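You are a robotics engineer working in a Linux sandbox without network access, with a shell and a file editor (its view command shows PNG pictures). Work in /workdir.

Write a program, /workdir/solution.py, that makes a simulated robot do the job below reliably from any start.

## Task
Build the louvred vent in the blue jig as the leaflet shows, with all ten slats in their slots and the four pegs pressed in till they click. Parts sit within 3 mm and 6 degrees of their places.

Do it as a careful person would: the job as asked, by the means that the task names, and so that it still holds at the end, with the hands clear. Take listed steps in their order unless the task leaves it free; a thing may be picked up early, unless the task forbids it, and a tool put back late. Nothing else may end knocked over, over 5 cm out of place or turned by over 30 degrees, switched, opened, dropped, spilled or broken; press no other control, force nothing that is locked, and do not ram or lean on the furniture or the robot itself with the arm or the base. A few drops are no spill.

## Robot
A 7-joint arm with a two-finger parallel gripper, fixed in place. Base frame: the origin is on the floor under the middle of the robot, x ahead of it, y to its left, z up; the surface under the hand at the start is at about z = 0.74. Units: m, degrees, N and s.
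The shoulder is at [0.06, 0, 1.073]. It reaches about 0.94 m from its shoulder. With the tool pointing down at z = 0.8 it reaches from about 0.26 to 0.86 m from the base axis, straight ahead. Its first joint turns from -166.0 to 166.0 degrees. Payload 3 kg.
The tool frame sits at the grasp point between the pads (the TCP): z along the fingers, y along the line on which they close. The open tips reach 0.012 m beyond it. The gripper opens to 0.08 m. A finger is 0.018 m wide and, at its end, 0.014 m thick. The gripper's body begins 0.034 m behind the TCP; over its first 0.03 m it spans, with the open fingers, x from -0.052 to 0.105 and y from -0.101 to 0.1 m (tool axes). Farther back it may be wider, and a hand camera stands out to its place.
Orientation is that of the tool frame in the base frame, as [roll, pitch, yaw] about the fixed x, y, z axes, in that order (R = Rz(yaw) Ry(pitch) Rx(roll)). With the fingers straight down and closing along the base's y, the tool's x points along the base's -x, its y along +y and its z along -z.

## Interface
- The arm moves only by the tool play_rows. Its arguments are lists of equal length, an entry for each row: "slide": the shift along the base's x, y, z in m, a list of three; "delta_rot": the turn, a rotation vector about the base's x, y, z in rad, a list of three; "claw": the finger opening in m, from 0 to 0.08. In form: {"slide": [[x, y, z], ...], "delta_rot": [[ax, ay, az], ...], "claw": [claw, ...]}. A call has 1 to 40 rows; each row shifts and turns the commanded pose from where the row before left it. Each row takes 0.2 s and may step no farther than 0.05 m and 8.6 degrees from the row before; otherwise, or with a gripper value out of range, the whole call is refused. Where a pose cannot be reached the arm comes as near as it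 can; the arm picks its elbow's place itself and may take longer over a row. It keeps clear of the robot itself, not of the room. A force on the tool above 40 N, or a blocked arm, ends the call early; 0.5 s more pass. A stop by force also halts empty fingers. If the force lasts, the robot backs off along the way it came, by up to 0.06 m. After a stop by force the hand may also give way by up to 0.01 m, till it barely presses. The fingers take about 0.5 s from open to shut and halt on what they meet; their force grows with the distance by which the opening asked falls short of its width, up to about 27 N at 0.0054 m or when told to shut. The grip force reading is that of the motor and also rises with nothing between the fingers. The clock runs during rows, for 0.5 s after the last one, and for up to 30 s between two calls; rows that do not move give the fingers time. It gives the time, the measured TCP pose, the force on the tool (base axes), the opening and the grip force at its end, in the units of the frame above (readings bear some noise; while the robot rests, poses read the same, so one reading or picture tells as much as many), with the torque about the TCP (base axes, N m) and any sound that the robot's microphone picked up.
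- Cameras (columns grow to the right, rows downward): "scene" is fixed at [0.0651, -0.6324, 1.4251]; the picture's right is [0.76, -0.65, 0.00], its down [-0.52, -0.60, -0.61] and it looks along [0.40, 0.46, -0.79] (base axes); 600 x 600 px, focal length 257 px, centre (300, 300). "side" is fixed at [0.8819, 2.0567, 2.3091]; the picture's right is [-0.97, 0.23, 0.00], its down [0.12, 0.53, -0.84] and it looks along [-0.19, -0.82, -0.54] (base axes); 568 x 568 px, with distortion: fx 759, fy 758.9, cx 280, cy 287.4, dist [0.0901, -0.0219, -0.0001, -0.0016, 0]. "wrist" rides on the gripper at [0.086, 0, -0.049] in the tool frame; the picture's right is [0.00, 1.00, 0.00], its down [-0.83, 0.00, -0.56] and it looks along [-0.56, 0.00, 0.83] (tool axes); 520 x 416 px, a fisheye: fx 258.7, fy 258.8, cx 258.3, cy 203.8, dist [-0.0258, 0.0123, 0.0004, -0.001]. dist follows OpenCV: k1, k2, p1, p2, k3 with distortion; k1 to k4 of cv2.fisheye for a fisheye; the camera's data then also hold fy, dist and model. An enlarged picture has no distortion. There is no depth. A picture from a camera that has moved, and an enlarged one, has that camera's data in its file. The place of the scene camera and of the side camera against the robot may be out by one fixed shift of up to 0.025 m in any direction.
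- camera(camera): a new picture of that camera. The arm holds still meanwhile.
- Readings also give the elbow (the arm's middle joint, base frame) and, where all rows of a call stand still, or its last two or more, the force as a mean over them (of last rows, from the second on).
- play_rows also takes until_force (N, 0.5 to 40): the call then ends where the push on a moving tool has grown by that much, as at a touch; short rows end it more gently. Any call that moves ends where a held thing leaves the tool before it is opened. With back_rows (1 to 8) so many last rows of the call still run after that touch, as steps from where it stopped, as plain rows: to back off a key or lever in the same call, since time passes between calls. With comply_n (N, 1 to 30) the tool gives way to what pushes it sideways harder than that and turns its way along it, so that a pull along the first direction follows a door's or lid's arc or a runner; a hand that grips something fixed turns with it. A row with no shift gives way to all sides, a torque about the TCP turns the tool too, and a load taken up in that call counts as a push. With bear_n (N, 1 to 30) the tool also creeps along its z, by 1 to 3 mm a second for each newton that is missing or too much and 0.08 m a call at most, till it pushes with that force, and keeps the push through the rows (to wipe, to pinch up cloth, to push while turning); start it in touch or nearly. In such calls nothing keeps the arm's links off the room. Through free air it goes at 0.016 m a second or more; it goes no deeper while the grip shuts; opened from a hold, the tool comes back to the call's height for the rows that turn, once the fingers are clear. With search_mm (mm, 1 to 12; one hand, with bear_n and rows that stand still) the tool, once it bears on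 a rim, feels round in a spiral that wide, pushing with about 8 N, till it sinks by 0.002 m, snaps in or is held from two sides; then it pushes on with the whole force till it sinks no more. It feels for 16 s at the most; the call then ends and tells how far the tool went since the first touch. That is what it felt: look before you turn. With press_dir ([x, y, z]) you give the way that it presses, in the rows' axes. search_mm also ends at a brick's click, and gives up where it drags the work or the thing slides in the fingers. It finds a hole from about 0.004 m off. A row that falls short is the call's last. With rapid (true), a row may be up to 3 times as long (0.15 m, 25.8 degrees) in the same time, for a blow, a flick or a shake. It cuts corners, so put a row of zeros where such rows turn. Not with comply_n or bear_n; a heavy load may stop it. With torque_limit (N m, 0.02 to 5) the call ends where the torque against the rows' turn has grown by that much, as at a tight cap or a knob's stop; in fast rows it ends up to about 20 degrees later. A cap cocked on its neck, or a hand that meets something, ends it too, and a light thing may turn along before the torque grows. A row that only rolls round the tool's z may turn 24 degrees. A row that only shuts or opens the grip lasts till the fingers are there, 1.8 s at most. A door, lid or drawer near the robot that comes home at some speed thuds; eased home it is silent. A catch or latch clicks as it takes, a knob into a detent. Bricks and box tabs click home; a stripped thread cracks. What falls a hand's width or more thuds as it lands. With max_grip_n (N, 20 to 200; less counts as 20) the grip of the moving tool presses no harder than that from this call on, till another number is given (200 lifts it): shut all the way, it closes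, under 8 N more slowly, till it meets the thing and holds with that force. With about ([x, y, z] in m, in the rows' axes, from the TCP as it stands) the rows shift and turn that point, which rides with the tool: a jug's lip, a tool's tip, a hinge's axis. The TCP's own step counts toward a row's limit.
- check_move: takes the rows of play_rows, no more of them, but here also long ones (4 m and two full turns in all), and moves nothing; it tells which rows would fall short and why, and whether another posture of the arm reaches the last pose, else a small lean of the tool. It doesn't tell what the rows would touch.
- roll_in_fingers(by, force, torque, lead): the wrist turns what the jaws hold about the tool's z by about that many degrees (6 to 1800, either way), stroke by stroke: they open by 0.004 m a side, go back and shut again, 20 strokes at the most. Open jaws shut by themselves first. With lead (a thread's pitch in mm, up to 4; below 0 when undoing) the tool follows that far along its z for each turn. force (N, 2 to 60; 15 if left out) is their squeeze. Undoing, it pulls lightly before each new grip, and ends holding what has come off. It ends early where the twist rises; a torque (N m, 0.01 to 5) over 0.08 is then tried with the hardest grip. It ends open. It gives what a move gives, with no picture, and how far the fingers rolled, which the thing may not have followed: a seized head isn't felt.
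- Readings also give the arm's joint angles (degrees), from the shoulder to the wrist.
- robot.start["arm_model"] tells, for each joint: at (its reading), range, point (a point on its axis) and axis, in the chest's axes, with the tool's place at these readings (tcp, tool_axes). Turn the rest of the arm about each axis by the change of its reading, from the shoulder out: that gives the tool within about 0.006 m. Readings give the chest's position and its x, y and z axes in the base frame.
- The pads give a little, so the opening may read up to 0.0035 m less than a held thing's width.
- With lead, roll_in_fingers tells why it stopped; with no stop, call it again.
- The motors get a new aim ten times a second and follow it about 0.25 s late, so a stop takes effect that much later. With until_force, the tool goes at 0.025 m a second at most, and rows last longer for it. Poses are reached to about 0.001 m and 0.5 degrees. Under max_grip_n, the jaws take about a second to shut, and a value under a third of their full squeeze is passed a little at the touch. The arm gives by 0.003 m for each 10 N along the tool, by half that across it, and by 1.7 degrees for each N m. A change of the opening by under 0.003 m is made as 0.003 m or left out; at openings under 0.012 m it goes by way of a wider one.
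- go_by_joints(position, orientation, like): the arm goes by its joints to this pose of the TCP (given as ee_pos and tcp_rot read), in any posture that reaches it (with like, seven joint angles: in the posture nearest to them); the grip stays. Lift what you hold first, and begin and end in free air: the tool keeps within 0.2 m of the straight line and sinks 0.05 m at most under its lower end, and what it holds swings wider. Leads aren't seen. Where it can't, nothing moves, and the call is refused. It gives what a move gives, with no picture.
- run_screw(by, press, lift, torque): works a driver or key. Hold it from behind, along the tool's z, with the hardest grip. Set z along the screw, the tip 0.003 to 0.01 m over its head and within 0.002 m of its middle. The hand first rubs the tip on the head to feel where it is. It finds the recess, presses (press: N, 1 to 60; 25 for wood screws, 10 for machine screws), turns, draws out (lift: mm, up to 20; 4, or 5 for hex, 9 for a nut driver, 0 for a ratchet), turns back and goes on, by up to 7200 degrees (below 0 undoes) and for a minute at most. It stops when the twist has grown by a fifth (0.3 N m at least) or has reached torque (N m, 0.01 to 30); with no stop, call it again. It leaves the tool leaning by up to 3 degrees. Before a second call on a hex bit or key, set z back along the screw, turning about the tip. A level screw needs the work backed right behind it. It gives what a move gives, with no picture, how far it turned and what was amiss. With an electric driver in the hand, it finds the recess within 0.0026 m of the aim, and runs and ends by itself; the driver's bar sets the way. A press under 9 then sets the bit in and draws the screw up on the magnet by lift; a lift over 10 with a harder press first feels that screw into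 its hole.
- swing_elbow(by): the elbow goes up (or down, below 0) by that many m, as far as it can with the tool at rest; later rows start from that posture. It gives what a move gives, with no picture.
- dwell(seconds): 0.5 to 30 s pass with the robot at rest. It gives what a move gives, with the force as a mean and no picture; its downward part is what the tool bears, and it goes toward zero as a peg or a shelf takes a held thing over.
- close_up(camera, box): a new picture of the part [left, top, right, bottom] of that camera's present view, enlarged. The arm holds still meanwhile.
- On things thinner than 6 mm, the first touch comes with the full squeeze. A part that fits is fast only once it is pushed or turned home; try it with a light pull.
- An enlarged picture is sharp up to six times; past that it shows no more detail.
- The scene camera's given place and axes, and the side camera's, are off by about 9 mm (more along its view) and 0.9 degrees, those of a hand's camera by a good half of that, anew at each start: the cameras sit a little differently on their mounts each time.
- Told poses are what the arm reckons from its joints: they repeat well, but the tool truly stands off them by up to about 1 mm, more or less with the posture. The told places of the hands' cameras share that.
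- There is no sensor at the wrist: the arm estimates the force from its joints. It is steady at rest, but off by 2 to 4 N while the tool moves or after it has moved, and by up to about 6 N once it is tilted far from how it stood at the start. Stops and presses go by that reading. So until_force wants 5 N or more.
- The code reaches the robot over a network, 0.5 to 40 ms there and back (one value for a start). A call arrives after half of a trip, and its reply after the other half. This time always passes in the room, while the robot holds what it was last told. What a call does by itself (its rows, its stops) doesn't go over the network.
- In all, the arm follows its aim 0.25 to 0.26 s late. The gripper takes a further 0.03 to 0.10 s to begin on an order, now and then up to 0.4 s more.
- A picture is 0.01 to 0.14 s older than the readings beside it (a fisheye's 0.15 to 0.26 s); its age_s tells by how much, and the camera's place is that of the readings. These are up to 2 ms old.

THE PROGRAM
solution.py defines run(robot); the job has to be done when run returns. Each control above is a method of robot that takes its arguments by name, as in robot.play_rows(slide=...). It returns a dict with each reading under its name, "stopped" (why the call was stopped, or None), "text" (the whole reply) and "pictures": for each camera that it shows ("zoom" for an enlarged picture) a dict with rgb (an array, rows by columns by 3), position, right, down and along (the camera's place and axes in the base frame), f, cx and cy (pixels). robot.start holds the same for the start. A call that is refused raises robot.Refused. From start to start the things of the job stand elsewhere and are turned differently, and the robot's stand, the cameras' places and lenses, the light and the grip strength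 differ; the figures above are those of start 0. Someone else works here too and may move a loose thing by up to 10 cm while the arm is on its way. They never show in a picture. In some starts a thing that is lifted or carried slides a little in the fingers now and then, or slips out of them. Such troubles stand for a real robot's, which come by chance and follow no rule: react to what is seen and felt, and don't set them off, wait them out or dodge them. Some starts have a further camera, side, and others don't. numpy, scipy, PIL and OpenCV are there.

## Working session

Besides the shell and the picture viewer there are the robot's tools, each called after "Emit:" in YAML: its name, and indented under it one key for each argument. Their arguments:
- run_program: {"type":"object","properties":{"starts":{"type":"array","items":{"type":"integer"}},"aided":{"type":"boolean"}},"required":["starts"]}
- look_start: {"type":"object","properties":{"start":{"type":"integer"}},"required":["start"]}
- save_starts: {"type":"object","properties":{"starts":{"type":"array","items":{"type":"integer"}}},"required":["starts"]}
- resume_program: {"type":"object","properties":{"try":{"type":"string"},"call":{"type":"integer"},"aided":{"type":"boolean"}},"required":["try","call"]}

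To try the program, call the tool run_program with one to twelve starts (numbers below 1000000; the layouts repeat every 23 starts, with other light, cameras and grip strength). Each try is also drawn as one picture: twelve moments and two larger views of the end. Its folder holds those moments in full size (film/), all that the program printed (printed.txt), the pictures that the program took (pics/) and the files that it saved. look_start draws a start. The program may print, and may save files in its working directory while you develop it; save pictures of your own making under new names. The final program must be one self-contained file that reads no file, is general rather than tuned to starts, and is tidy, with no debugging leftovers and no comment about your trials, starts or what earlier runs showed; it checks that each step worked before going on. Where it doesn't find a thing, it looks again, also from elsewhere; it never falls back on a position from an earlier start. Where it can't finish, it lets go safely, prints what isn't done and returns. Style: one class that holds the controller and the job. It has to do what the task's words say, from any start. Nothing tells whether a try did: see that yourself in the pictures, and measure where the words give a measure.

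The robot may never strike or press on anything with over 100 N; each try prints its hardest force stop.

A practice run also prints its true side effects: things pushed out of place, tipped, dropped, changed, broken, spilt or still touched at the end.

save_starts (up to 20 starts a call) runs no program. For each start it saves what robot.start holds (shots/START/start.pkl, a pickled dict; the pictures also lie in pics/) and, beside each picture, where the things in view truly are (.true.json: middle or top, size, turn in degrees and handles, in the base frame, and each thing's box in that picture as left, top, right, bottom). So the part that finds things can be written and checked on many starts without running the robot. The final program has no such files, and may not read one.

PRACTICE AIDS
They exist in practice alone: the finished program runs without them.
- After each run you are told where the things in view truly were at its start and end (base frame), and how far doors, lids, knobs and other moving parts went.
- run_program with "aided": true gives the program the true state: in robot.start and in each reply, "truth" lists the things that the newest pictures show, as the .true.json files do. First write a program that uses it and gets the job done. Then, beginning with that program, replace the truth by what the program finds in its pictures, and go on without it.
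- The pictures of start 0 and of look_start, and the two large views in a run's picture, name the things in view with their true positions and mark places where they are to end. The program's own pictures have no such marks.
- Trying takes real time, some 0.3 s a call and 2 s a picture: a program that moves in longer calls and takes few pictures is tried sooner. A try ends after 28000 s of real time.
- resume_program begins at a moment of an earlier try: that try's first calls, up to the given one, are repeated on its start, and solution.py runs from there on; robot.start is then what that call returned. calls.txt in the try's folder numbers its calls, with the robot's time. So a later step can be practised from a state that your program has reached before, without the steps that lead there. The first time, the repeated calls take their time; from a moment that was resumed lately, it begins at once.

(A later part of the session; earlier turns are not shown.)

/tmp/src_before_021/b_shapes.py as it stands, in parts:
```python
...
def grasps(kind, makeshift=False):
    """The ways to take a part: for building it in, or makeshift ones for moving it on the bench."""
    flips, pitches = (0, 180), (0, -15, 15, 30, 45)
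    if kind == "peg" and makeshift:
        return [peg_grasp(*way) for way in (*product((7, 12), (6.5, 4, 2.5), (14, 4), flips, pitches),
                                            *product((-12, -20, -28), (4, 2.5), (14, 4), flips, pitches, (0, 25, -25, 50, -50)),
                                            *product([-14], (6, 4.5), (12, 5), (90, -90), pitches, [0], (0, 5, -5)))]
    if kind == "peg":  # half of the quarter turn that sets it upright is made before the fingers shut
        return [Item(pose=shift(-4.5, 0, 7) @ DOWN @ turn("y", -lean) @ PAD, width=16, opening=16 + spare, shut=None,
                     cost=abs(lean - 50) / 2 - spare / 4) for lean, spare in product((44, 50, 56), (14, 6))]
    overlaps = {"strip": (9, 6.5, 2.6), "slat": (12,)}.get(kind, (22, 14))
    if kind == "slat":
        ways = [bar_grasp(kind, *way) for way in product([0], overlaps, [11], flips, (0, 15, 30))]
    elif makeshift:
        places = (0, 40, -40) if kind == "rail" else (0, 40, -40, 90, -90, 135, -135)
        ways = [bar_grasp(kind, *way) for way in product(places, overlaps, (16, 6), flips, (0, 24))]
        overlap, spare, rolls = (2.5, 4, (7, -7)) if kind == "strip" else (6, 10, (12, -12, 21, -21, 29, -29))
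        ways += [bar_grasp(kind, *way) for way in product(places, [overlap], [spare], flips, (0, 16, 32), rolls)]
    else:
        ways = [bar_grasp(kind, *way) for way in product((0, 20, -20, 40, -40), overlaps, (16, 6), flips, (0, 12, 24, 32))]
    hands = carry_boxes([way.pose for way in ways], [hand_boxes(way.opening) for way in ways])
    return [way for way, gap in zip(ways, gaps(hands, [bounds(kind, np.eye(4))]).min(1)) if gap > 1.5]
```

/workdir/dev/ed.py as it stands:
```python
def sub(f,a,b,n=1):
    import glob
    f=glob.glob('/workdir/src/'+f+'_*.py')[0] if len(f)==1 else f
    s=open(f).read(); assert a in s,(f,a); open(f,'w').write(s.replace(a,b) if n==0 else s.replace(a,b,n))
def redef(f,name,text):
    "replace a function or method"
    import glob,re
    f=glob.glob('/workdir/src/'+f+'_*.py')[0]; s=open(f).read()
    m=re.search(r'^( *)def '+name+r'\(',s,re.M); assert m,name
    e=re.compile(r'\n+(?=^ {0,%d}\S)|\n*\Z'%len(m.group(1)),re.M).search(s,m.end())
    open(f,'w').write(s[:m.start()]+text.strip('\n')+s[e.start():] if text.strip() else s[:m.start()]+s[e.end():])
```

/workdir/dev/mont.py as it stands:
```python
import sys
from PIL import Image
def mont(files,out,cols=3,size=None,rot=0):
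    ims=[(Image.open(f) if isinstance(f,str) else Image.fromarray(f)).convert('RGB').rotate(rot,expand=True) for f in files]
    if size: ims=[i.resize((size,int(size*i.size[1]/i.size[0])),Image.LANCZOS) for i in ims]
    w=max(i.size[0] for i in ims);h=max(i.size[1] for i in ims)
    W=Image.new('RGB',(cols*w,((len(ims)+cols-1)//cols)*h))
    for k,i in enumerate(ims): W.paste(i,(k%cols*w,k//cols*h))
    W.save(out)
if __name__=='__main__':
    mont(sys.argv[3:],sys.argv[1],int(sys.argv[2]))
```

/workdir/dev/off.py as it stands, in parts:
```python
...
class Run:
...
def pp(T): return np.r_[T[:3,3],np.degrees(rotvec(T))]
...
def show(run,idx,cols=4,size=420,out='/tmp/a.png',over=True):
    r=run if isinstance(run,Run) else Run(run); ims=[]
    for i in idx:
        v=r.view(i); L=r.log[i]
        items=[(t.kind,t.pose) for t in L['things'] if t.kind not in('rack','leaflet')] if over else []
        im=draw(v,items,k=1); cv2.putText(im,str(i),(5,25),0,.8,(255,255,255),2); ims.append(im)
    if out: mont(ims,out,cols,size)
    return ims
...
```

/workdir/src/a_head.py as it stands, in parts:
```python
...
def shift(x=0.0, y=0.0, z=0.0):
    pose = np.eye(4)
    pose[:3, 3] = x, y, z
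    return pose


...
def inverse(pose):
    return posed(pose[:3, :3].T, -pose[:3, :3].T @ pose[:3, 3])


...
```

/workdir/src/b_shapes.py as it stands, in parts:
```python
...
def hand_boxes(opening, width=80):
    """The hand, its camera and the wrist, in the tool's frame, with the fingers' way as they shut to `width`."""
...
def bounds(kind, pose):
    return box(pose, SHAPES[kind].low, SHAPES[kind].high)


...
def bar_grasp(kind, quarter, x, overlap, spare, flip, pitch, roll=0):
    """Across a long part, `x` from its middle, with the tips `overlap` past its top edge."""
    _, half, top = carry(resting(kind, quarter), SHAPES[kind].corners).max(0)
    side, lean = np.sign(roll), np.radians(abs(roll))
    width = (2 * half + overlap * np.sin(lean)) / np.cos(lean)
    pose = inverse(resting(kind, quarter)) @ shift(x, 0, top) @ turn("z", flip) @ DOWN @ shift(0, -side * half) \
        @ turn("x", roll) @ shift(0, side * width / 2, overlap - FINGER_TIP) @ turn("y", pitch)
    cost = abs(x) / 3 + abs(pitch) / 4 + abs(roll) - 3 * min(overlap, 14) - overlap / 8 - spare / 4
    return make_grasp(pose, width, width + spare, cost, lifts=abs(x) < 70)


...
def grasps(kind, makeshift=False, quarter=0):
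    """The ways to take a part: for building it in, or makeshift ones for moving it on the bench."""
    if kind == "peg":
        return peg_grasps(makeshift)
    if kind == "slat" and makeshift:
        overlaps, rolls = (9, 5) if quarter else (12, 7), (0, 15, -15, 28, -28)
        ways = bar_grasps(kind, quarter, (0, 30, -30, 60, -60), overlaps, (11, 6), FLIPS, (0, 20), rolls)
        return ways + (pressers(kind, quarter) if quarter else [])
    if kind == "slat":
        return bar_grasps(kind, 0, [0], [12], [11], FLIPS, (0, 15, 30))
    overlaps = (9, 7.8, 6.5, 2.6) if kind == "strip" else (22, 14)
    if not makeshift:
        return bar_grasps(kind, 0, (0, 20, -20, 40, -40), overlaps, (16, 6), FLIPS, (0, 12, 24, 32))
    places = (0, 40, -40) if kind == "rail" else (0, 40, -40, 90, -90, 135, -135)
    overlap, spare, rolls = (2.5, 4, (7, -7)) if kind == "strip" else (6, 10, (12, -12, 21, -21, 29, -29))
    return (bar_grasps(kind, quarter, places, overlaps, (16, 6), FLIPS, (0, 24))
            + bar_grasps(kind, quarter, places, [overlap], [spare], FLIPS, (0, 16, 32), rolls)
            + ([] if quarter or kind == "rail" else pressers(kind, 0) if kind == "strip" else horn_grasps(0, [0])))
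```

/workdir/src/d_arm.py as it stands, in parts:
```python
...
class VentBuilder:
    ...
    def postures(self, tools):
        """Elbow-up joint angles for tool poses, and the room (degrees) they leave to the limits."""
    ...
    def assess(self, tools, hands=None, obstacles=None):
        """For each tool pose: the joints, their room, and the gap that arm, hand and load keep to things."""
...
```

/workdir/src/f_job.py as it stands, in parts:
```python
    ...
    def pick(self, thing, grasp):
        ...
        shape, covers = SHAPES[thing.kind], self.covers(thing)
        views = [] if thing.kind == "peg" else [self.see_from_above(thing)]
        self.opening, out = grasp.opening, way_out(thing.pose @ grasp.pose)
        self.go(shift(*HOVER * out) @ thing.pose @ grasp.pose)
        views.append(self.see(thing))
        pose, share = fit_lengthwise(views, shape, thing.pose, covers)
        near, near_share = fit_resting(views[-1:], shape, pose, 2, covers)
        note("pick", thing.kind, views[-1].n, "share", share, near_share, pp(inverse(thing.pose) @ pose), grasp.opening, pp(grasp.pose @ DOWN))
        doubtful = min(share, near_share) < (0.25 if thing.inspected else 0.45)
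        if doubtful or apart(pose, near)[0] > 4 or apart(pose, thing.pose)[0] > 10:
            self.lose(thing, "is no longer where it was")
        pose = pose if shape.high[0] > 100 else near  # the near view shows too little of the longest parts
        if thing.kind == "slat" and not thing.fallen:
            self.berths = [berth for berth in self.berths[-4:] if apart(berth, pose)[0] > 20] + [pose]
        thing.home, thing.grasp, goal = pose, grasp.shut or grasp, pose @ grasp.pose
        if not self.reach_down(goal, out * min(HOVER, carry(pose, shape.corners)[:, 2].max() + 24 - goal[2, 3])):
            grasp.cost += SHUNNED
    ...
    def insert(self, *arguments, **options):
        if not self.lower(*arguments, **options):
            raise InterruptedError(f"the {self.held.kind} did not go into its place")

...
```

View /tmp/a.png

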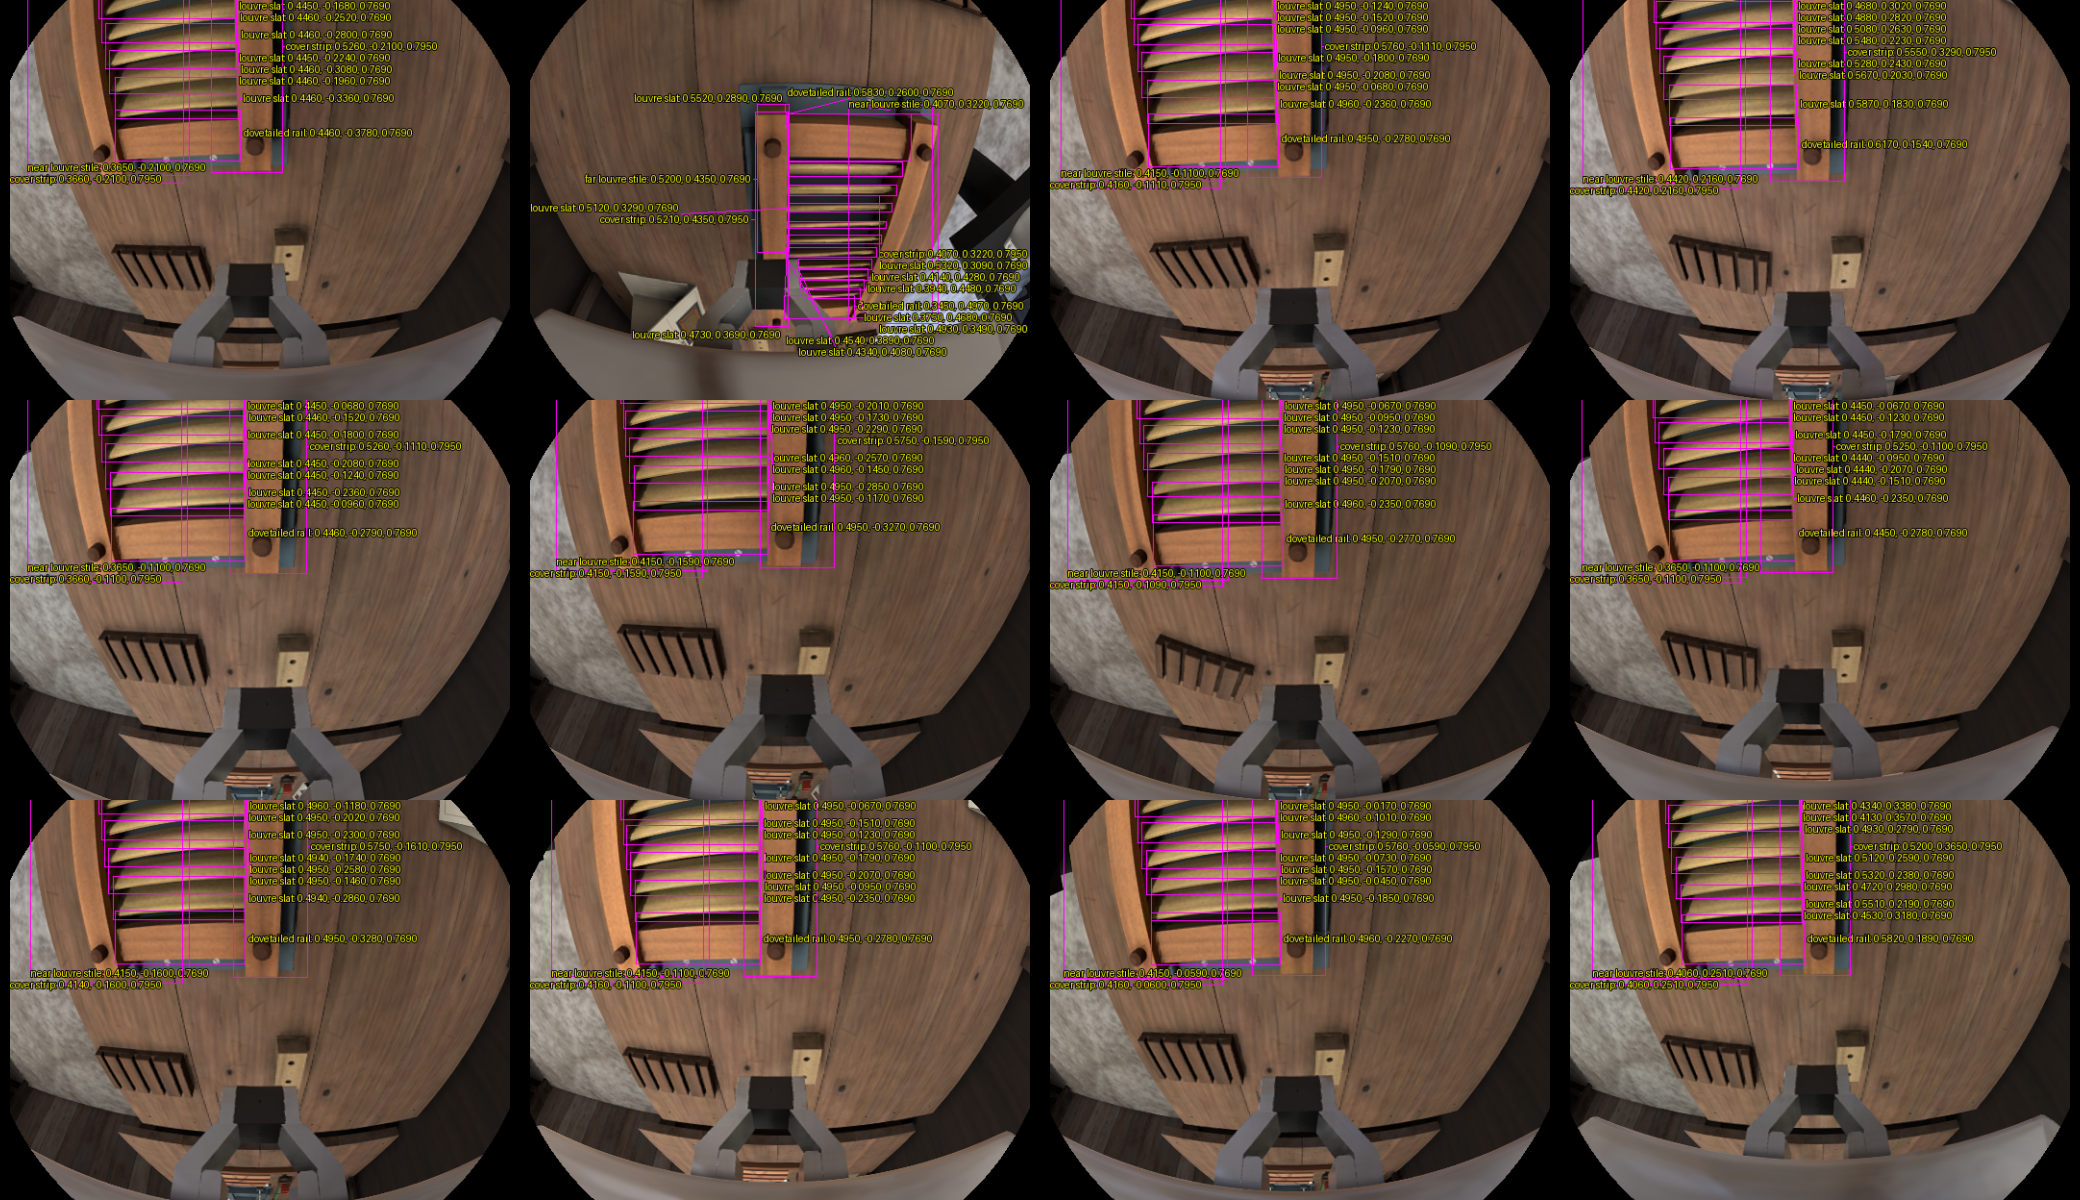

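```bash
cd /workdir && python3 - <<'E'
import sys; sys.path.insert(0,'dev')
from ed import *
sub('src/b_shapes.py','(9, 7.8, 6.5, 2.6)','(9, 6.5, 2.6)')
sub('src/b_shapes.py','''    side, lean = np.sign(roll), np.radians(abs(roll))
''','''    if kind == "strip":  # the corners of leaning tips keep off the bench
        overlap = min(overlap, 9 - abs(pitch) / 18)
    side, lean = np.sign(roll), np.radians(abs(roll))
''')
sub('src/f_job.py','doubtful = min(share, near_share) < (0.25 if thing.inspected else 0.45)','doubtful = share < 0.25 or near_share < (0.25 if thing.inspected else 0.45)')
E
grep -a -v -e drift -e CHECKP -e posture -e "row . *: force" -e measure runs/050_start75/notes.txt | awk -F'[][]' '$2>=314 && $2<=800' | cut -c1-170 | awk '/down/{n++; if(n>4) next} !/down/{n=0} {print}'; echo; grep -a -v -e drift -e CHECKP -e posture -e "row . *: force" -e measure runs/050_start70/notes.txt | awk -F'[][]' '$2>=527 && $2<=680' | cut -c1-170
```

```text
[314] pick slat 78 share 0.6 0.82 (-1.66 -0.99 -0 0 0 -0) 17 (0 0 18 0 0 180)
[317]   grip 5.0 (0.2 -0.05 0.05 0.12 -0.16 0.03) [-1.1, -0.2, -0.3]
[321] SETBACK the slat slipped out of the fingers
[352] inspect slat 90 0.8 (-264.78 -3.12 -0.23 -30.94 -109.76 116.34) 3 from (-264 -2 -5.8 26.46 112.57 112.57)
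[352] rerack 32 (-438.05 -80.32 77.7 6.04 -89.85 6.04)
[356] pick slat 94 share 0.52 0.93 (-0.41 -0.05 -0.54 -0.01 0.08 -0) 50 (56.7 13.19 0 -87.75 23.51 -23.51)
[363]   grip 34.6 (-0.16 -0.27 0.75 0.14 -0.02 0.26) [-0.6, -0.7, -1.6]
[368]   in hand 96 (0 -0.4 0) 0.41 0.41
[373]   down (0 -0) 11.8 (11.86 11.86) [-1.7, -3.5, -2.4] [-0.13, 0.29, -0.42]
[379]   down (-0.16 1.19) 11.8 (11.75 11.75) [-0.6, -4.1, -2.6] [0.06, 0.25, -0.43]
[382]   down (0.16 -1.19) 11.9 (11.85 11.85) [-0.7, -3.0, -2.9] [-0.12, 0.39, -0.32]
[385]   down (-0.32 2.38) 11.8 (11.84 11.84) [-1.8, -3.2, -2.2] [-0.05, 0.33, -0.3]
[454] SETBACK the slat did not go into its place
[459]   in hand 97 (1.2 -0.4 0) 0.74 0.54
[459]   SLID
[462]   down (0 0) 0.69 (0.69 0.69) [-2.7, -2.4, 4.3] [-0.1, 0.18, -0.07]
[486] rerack 32 (-438.05 -80.32 77.7 6.04 -89.85 6.04)
[491] pick slat 109 share 0.94 0.93 (1.35 -0.46 -0.28 0.02 -0.24 0.01) 50 (56.7 13.19 0 -87.75 23.51 -23.51)
[500]   grip 34.6 (0 0.52 0.25 -0.1 0.01 -0.15) [-1.1, -0.3, -1.5]
[505]   in hand 111 (-0.4 -0 0) 0.38 0.36
[508]   down (0 -0) 12.19 (12.23 12.23) [0.0, -3.7, -1.5] [-0.08, 0.42, -0.31]
[514]   down (-0.16 1.19) 11.59 (11.59 11.59) [-0.9, -4.2, -1.9] [-0.12, 0.3, -0.55]
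[519]   down (0.16 -1.19) 12.39 (12.34 12.34) [0.0, -3.1, -3.0] [-0.1, 0.5, -0.49]
[525]   down (-0.32 2.38) 12.39 (12.34 12.34) [-0.2, -2.8, -2.5] [-0.1, 0.39, -0.53]
[602] SETBACK the slat did not go into its place
[607]   in hand 112 (0 -0 0) 0.72 0.72
[612]   down (0 0) 0.02 (0.03 0.03) [-0.9, -2.4, 0.2] [-0.31, 0.15, -0.13]
[638] still there? peg 0.58 1.15
[638] rerack 32 (-438.05 -80.32 77.7 6.04 -89.85 6.04)
[642] pick slat 124 share 0.92 0.91 (-0.21 -0.03 -0.34 0.02 -0.33 0.02) 50 (56.7 13.19 0 -87.75 23.51 -23.51)
[649]   grip 34.6 (-0.81 0.21 0.44 0.18 -0.08 -0.28) [-0.9, -0.2, -3.1]
[655]   in hand 126 (0 -0 0) 0.39 0.39
[656] SETBACK the slat slipped out of the fingers
[682] still there? slat 0.57 1.24
[690] inspect slat 137 0.72 (-436.56 -87.15 76.37 11.71 -89.12 0.83) 1 from (-438.61 -80.1 86.96 5.98 -89.99 5.78)
[690] rerack 32 (-438.05 -80.32 21.2 -12.07 179.59 -0)
[694] pick slat 141 share 0.87 0.97 (0.06 -0.46 -0.14 -1.03 -0.13 -0) 20 (57.4 -0 -14.85 166.3 0 68.88)
[703]   grip 6.0 (-0.22 -0.21 0.48 0.02 -0.16 0.04) [1.8, -0.5, 2.4]
[709]   in hand 143 (0.8 9.6 0) 0.47 0.47
[714]   down (0 -0) -1.14 (-0.9 -0.9) [-0.4, -1.2, -0.2] [-0.14, -0.12, -0.11]
[724] inspect slat 144 0.65 (-438.2 -80.33 20.03 12.21 -179.36 -1.69) 2 from (-438.2 -80.56 20.3 -11.96 179.35 -0.39)
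[728] pick slat 148 share 0.68 0.93 (0.35 0.25 0 0 0 -0.14) 17 (0 0 18 0 0 0)
[734]   grip 5.0 (0.09 0.04 0.43 0 0.1 -0.04) [-0.3, 0.6, -1.3]
[739]   in hand 150 (0 3.2 0) 0.49 0.41
[739]   sight near stile 0.82 (-0.07 -0.26)
[739]   sight slat 0.81 (-0.34 -0.46)
[745]   in hand 151 (-0.21 5 2) 0.64 0.52
[745]   down (0 0) 1.89 (1.71 2.08) [-1.4, -3.7, 6.6] [-0.01, 0.07, 0.09]
[750]   placed 152 0.96 (-0.15 0 -0.89 0 -0.06 -0.05)
[755] pick slat 154 share 0.71 0.82 (-0.34 -0.77 -0 0 0 -0.11) 17 (0 0 18 0 0 180)
[763]   grip 5.0 (-0.15 -0.06 -0.14 0.02 0.04 0.12) [-0.3, -0.3, -0.1]
[768]   in hand 156 (0 3.2 0) 0.69 0.53
[768]   SLID
[768]   sight near stile 0.81 (-0.01 -0.13)
[768]   sight slat 0.86 (-0.31 -0.57)
[774]   in hand 157 (0 2 0) 0.58 0.51
[774]   down (0 0) -0.82 (2.31 2.46) [-0.3, -0.5, 1.7] [-0.19, 0.04, -0.11]
[779]   placed 158 0.96 (0.14 -0 -0.65 0 0.04 -0.04)
[784] pick slat 160 share 0.72 0.94 (-0.31 0.54 -0 -0 -0 -0.26) 17 (0 0 18 0 0 0)
[791]   grip 5.0 (0.08 0.21 -0.04 -0.26 -0.08 -0.21) [-0.5, -0.8, 0.0]
[796]   in hand 162 (-0.4 3.6 0) 0.67 0.57
[796]   sight near stile 0.8 (0.13 -0.27)
[796]   sight slat 0.9 (-0.32 0.17)

[527] SETBACK the slat slipped out of the fingers
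[557] inspect slat 131 0.66 (-272.5 -62.75 -1.2 43.42 90.89 95.9) 1 from (-274 -62 -5.8 49.69 93.48 93.48)
[557] rerack 32 None
[557] move aside slat (-272.5 -62.75 -1.2 43.42 90.89 95.9) (-286.37 -76.88 -5.8 48.45 94.71 94.71)
[561] pick slat 135 share 0.95 0.96 (-0.34 -0.02 0.05 0 -0.02 -0) 47 (0 10 0 -90 0 0)
[570]   grip 34.7 (0.01 0.53 -0.08 -0.1 -0 0.11) [-0.7, -1.2, -0.5]
[575]   in hand 137 (0 -0 0) 0.87 0.87
[580]   down (0, 0) 0.03 (0.03 0.03) [-1.9, -1.0, 0.2] [0.12, -0.18, 0.0]
[585]   relocated 138 0.98 (0.14 -0 0.68 0 -0 -0)
[585] rerack 32 (-440.41 -185.94 77.7 3.45 -89.95 3.45)
[589] pick slat 140 share 0.94 1.0 (-0.32 -0 -0.12 0 -0.01 -0) 50 (56.7 13.19 0 -87.75 23.51 -23.51)
[598]   grip 34.7 (-0.23 -0.1 0.27 -0.2 0.16 -0.09) [-2.0, -0.8, -1.0]
[604]   in hand 142 (0 0.4 0) 0.54 0.53
[609]   down (0 -0) 0.19 (0.17 0.17) [-0.9, -1.5, 4.7] [-0.14, -0.29, 0.2]
[619] inspect slat 143 0.77 (-440.17 -185.86 77.88 -124.77 -4.49 -124.82) 3 from (-439.98 -185.88 77.87 3.54 -89.94 3.37)
[619] rerack 32 (-440.41 -185.94 21.2 6.9 -179.87 0)
[623] pick slat 147 share 0.81 0.95 (0 -0.31 -0.12 -0.15 -0 0) 20 (57.4 -0 -14.85 166.3 0 68.88)
[630]   grip 5.7 (-0.36 -0.15 -0.57 -0.18 0.1 -0.06) [-2.3, 1.8, -1.7]
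[635]   in hand 149 (0 9.6 0) 0.4 0.39
[640]       > stopped in row 10: force
[640]   down (0 -0) 1.52 (1.66 1.66) [-4.0, 0.3, 0.0] [-0.07, -0.3, 0.32]
[649] inspect slat 150 0.64 (-440.79 -185.09 21.12 7.39 -179.63 -4.33) 2 from (-441.05 -185.83 22.87 -7.28 179.71 -0.09)
[653] pick slat 154 share 0.78 0.77 (0.23 0.57 0 -0 0 -0.16) 17 (0 0 18 0 0 0)
[656]   grip 4.9 (0.12 -0.14 -0.02 0.1 -0.2 0.18) [-1.5, 2.5, 1.0]
[661]   in hand 156 (-0.4 0.8 0) 0.71 0.7
[661]   sight near stile 0.67 (0.4 -0.36)
[661]   sight slat 0.96 (-0.07 0.37)
[667]   in hand 157 (0 -0.5 0) 0.67 0.66
[667]   down (0 0) -1.2 (-0.96 -1.44) [-2.3, -0.3, 1.4] [0.03, -0.2, -0.21]
[672]   placed 158 0.95 (-0.24 0 -0.69 0 -0.04 -0.06)
```

```bash
cd /workdir && grep -n -e "PIVOTS" -e "SLIDES" -e "RACK_" src/[bc]*.py | head; grep -n "def slide_between" -A32 src/c_vision.py; grep -n "def see" -A16 src/e_look.py | head -60; python3 - <<'E'
import sys; sys.path.insert(0,'/workdir/dev')
from off import *
a=show('050_start75',[95,96,111,126],out=None)+show('050_start70',[141,142],out=None)
mont(a,'/tmp/a.png',3,520)
E
```

```text
src/b_shapes.py:9:RACK_PITCH, RACK_FLOOR, RACK_TOP = 32.65, 12.0, 22.0
src/b_shapes.py:15:SLIDES = [shift(x, 0, z) for x, z in product(np.arange(-8, 8.1, 0.4), np.arange(-2, 10, 0.4))]
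src/b_shapes.py:16:PIVOTS = [shift(z=6 + z) @ turn("y", angle) @ shift(z=-6)
src/b_shapes.py:170:          "rack": make_shape(None, [cuboid(-56, 56, -86, 86, 0, RACK_TOP)]), "slat": slat_shape(), "peg": peg_shape(),
src/b_shapes.py:184:    floor = RACK_FLOOR if kind == "slat" and not quarter else 0
196:def slide_between(before, after, shape, grip, moves):
197-    """Which of the moves a held thing has made between two like pictures of it; None if it has stayed."""
198-    points, at, normals = map(np.vstack, zip(*(model_edges(before, shape, before.tool @ grip, outline)
199-                                               for outline in (True, False))))
200-    across = normals * np.arange(-3, 4)[:, None, None]
201-    pattern, edges = sample(edge_strength(before), at + across).clip(0), edge_strength(after)
202-
203-    def worth(move):
204-        seen = sample(edges, pixels(after, carry(after.tool @ move @ grip, points)) + across)
205-        return (seen * pattern).sum() / (np.square(pattern).sum() + 1e-6) - 0.01 * abs(move[0, 3])
206-
207-    best = max(moves, key=worth)
208-    note("  in hand", after.n, pp(best)[[0, 2, 4]], worth(best), worth(np.eye(4)))
209-    return best if worth(best) > worth(np.eye(4)) + 0.15 else None
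210-
211-
212-def nearest_views(views, shape, pose, count=3):
213-    """The views that show most of the shape, and from nearest by."""
214-    def worth(view):
215-        at = pixels(view, carry(pose, shape.corners))
216-        inside = ((at > 0) & (at < view.image.shape[1::-1])).all(1).mean()
217-        return inside - np.linalg.norm(view.pose[:3, 3] - pose[:3, 3]) / 500
218-
219-    return sorted(views, key=worth)[-count:]
220-
221-
222-def bodies(things):
223-    return [(SHAPES[thing.kind], thing.pose) for thing in things]
224-
225-
226-def silhouette(view, covers, grow=0):
227-    """The pixels that bodies, given as (shape, pose), cover."""
228-    mask = np.zeros(view.image.shape[:2], np.uint8)
319:    def see(self, thing, margin=12):
320-        shape = SHAPES[thing.kind]
321-        corners = cuboid(*np.c_[shape.low - margin, shape.high + margin].ravel())
322-        return self.picture(carry(thing.pose, np.vstack([corners * (share, 1, 1) for share in (1, 0.5, 0)])))
323-
324-    def look_at(self, point, distance):
325-        headings = heading_of(self.aim), *(bearing(point[:2] - SHOULDER) + np.array([0, 45, -45, 180]))
326-        self.look_from(point, distance, headings, (25, 10, 40, -10, -25), 25)
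327-
328-    def anchored(self, view):
329-        """Takes the arm's error out of a view, if it shows enough of the jig."""
330-        pose, share = fit_pose([view], SHAPES["jig"], self.jig, (1, 1, 1, 0.2, 0.2, 0.2), (4, 2, 1), self.covers(),
331-                               pivot=shift(*view.pose[:3, 3]))
332-        if share > 0.65:
333-            view.pose = self.jig @ inverse(pose) @ view.pose
334-        return view
335-
336:    def see_from_above(self, thing, margin=25):
337-        self.look_at(bounds(thing.kind, thing.pose)[:, 3], 150 + 0.8 * SHAPES[thing.kind].high[0])
338-        return self.anchored(self.see(thing, margin))
```

View /tmp/a.png

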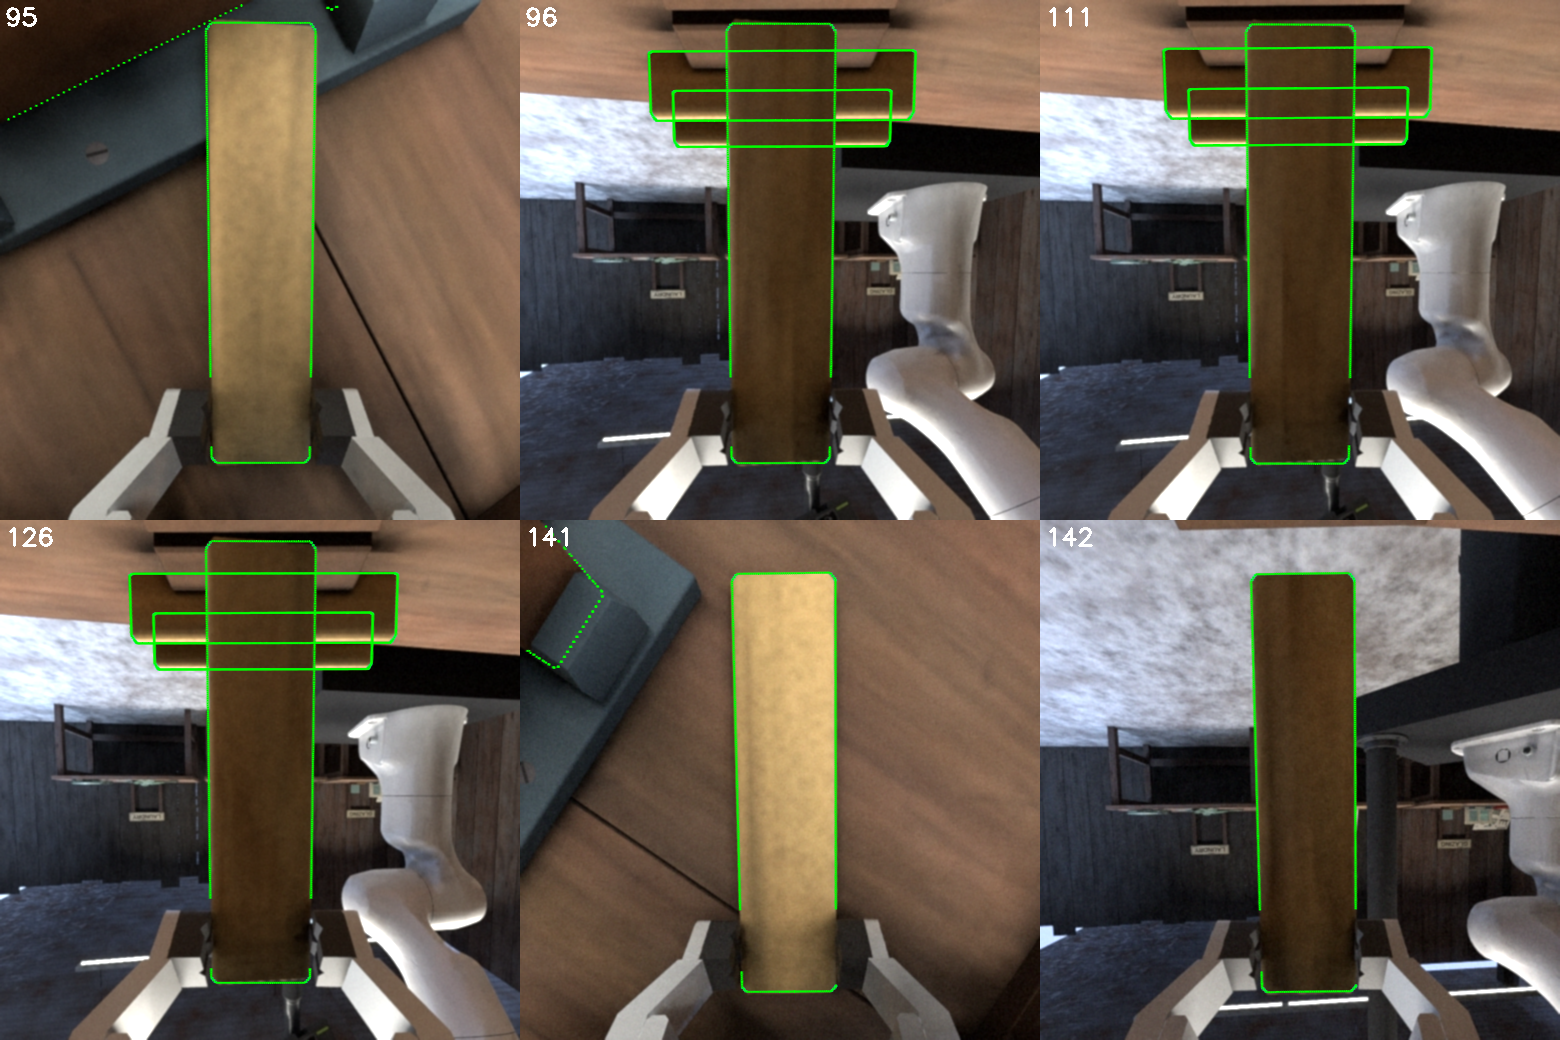

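```bash
cd /workdir; python3 - <<'E'
import sys; sys.path.insert(0,'/workdir/dev')
from off import *
for name,i in (('050_start75',96),('050_start75',111),('050_start70',142)):
    r=Run(name); b=r.b; L=r.log[i]; b.reading=L['reading']; b.things=L['things']; b.held=None
    print(name,b.joints,b.reading['elbow'],pp(inverse(b.jig)@b.tool), b.reading['t'])
    T=shift(z=-31)@b.tool
    print(b.postures([T]))
    for t in b.things:
        g=b.assess([T],hand_boxes(36),[bounds(t.kind,t.pose)])[2][0]
        if g<70: print('  ',t.kind,g,pp(inverse(b.jig)@t.pose))
print(b.start['arm_model']['range'])
E
ls runs/050_start75/film; sed -n 369,380p runs/050_start75/calls.txt
```

```text
050_start75 [ -13.1   53.9   57.4   94.9   -5.8  102.5 -134.1] [0.35, 0.0041, 1.2229] [-439.77  -66.65  177.87   83.73   95.16  -48.37] 739.8
(array([[  32.07,   38.58,    0.14,   93.81,   21.98,  104.29, -161.22]]), array([47.78]))
   leaflet 40.0 [-233.    318.     -8.8   -25.      0.36   -1.63]
   far stile 40.0 [-0.77 80.55  0.23 -0.01  0.03  0.03]
   near stile 40.0 [ -0.64 -80.48   0.18   0.    -0.06   0.02]
   strip 40.0 [  7.82 145.31  -8.8    0.     0.     1.73]
   strip 40.0 [   9.78 -141.79   -8.8     0.      0.     -0.1 ]
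   rail 40.0 [-168.06    0.29    0.32   -0.14   -0.15  -89.98]
   rail 40.0 [167.42   0.24   0.4   -0.02   0.02  89.96]
   slat 40.0 [421.7  -55.54  21.2   -0.     0.   157.78]
   slat 40.0 [-424.62 -177.62   21.2    -0.     -0.      7.81]
   slat 40.0 [433.85 -24.85  21.2   -0.     0.   157.94]
   slat 40.0 [ 384.15 -146.39   21.2    -0.      0.    157.94]
   slat 40.0 [410.41 -86.7   21.2   -0.     0.   157.68]
   slat 40.0 [-428.85 -144.69   21.2    -0.     -0.      7.72]
   slat 40.0 [ 396.61 -116.83   21.2    -0.      0.    157.68]
   slat 40.0 [-98.26  -0.01  20.54  31.29  31.31  86.03]
   slat 40.0 [-126.18    0.02   20.54   31.29   31.31   86.02]
   block 40.0 [369.43 125.03  -8.8    0.     0.    -0.07]
   block 40.0 [-369.57  125.2    -8.8    -0.     -0.      0.08]
   peg 40.0 [ 569.24 -108.76   -0.54  -78.77   54.73   87.49]
   peg 40.0 [-376.4   213.5    -0.99 -118.8     3.37  131.95]
   peg 40.0 [ 96.81 208.91  -0.85  82.23  51.76 -91.33]
   rack 40.0 [-432.95 -112.28   -8.8    -0.     -0.      7.65]
   peg 40.0 [-204.08  205.86   -0.89  113.29   13.68 -125.74]
   slat -0.05377764867209578 [-438.01  -79.17  121.44    5.67  -90.01    5.94]
   rack 40.0 [409.34 -86.06  -8.8   -0.     0.   157.68]
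050_start75 [ -16.4   58.1   62.5   94.9   -9.8  103.2 -130.3] [0.357, -0.0111, 1.2079] [-438.37  -66.75  179.47   83.81   95.13  -48.09] 931.0
(array([[  32.03,   38.26,    0.13,   94.05,   21.78,  104.33, -161.12]]), array([47.88]))
   leaflet 40.0 [-233.    318.     -8.8   -25.      0.36   -1.63]
   far stile 40.0 [-0.77 80.55  0.23 -0.01  0.03  0.03]
   near stile 40.0 [ -0.64 -80.48   0.18   0.    -0.06   0.02]
   strip 40.0 [  7.82 145.31  -8.8    0.     0.     1.73]
   strip 40.0 [   9.78 -141.79   -8.8     0.      0.     -0.1 ]
   rail 40.0 [-168.06    0.29    0.32   -0.14   -0.15  -89.98]
   rail 40.0 [167.42   0.24   0.4   -0.02   0.02  89.96]
   slat 40.0 [421.7  -55.54  21.2   -0.     0.   157.78]
   slat 40.0 [-424.62 -177.62   21.2    -0.     -0.      7.81]
   slat 40.0 [433.85 -24.85  21.2   -0.     0.   157.94]
   slat 40.0 [ 384.15 -146.39   21.2    -0.      0.    157.94]
   slat 40.0 [410.41 -86.7   21.2   -0.     0.   157.68]
   slat 40.0 [-428.85 -144.69   21.2    -0.     -0.      7.72]
   slat 40.0 [ 396.61 -116.83   21.2    -0.      0.    157.68]
   slat 40.0 [-98.26  -0.01  20.54  31.29  31.31  86.03]
   slat 40.0 [-126.18    0.02   20.54   31.29   31.31   86.02]
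   block 40.0 [369.43 125.03  -8.8    0.     0.    -0.07]
   block 40.0 [-369.57  125.2    -8.8    -0.     -0.      0.08]
   peg 40.0 [ 569.24 -108.76   -0.54  -78.77   54.73   87.49]
   peg 40.0 [-376.4   213.5    -0.99 -118.8     3.37  131.95]
   peg 40.0 [ 96.81 208.91  -0.85  82.23  51.76 -91.33]
   rack 40.0 [-432.95 -112.28   -8.8    -0.     -0.      7.65]
   peg 40.0 [-204.08  205.86   -0.89  113.29   13.68 -125.74]
   slat -0.16182173585422532 [-436.35  -79.66  122.91    5.8   -90.2     5.89]
   rack 40.0 [409.34 -86.06  -8.8   -0.     0.   157.68]
050_start70 [  48.    58.7   50.5   77.9   -0.1  103.8 -129.8] [0.2119, 0.2639, 1.1919] [-440.9  -173.04  179.26   86.94   93.49  -49.46] 1087.3
(array([[  81.71,   48.64,    0.52,   76.24,   28.85,  107.93, -151.73]]), array([38.24]))
   leaflet 40.0 [-350.    260.     -8.8   -24.99    0.85   -3.83]
   far stile 40.0 [-0.45 80.19  0.42 -0.01 -0.11  0.07]
   near stile 40.0 [  0.31 -80.53   0.06   0.01  -0.08   0.02]
   strip 40.0 [ 78.93 162.62  -8.8    0.     0.   178.65]
   strip 40.0 [   1.53 -167.71   -8.8     0.     -0.      1.12]
   rail 40.0 [168.45   0.57   0.3   -0.05  -0.05 -89.79]
   rail 40.0 [-167.72    0.55    0.24   -0.22   -0.22  -89.73]
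   slat 40.0 [98.35 -0.09 20.54 31.24 31.39 86.25]
   slat 40.0 [70.35 -0.05 20.54 31.24 31.4  86.28]
   slat 40.0 [-125.49   -0.01   20.54   31.25   31.38   86.21]
   slat 40.0 [-13.64  -0.12  20.54  31.26  31.37  86.2 ]
   slat 40.0 [-69.83  -0.11  20.54  31.25  31.39  86.24]
   slat 40.0 [-97.5   -0.02  20.54  31.25  31.38  86.21]
   slat 40.0 [42.27 -0.09 20.54 31.25 31.39 86.24]
   slat 40.0 [14.35 -0.06 20.54 31.26 31.37 86.2 ]
   slat 40.0 [-41.67  -0.15  20.54  31.26  31.36  86.17]
   block 40.0 [369.77 125.29  -8.8    0.    -0.     0.01]
   block 40.0 [-369.96  124.76   -8.8    -0.      0.     -0.22]
   peg 40.0 [ 555.17   -4.56   -0.85   92.99   41.21 -103.28]
   peg 40.0 [-439.48   18.6    -0.4    17.72   82.65  -19.68]
   peg 40.0 [-493.67   98.67   -0.85   33.65   79.08  -37.37]
   peg 40.0 [294.31  12.56  -1.15  -9.31  83.63  10.34]
   rack 40.0 [-444.95 -120.03   -8.8    -0.      0.      4.54]
   rack 40.0 [ 394.5  -106.04   -8.8    -0.      0.      3.73]
   slat -0.24566803987512387 [-439.55 -185.52  122.43    3.7   -90.34    3.2 ]
[[-164.0, 164.0], [-99.0, 99.0], [-164.0, 164.0], [6.0, 174.0], [-164.0, 164.0], [-33.0, 179.0], [-209.0, 119.0]]
00_0s.png
01_63s.png
02_132s.png
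03_218s.png
04_314s.png
05_495s.png
06_694s.png
07_1002s.png
08_1176s.png
09_1449s.png
10_1692s.png
11_2071s.png
369 741.4 s play_rows
370 742.4 s play_rows
371 743.3 s play_rows
372 744.2 s play_rows
373 746.0 s play_rows
374 746.8 s play_rows
375 747.5 s play_rows
376 748.4 s play_rows
377 749.4 s play_rows
378 750.3 s play_rows
379 751.7 s play_rows
380 752.5 s play_rows
```

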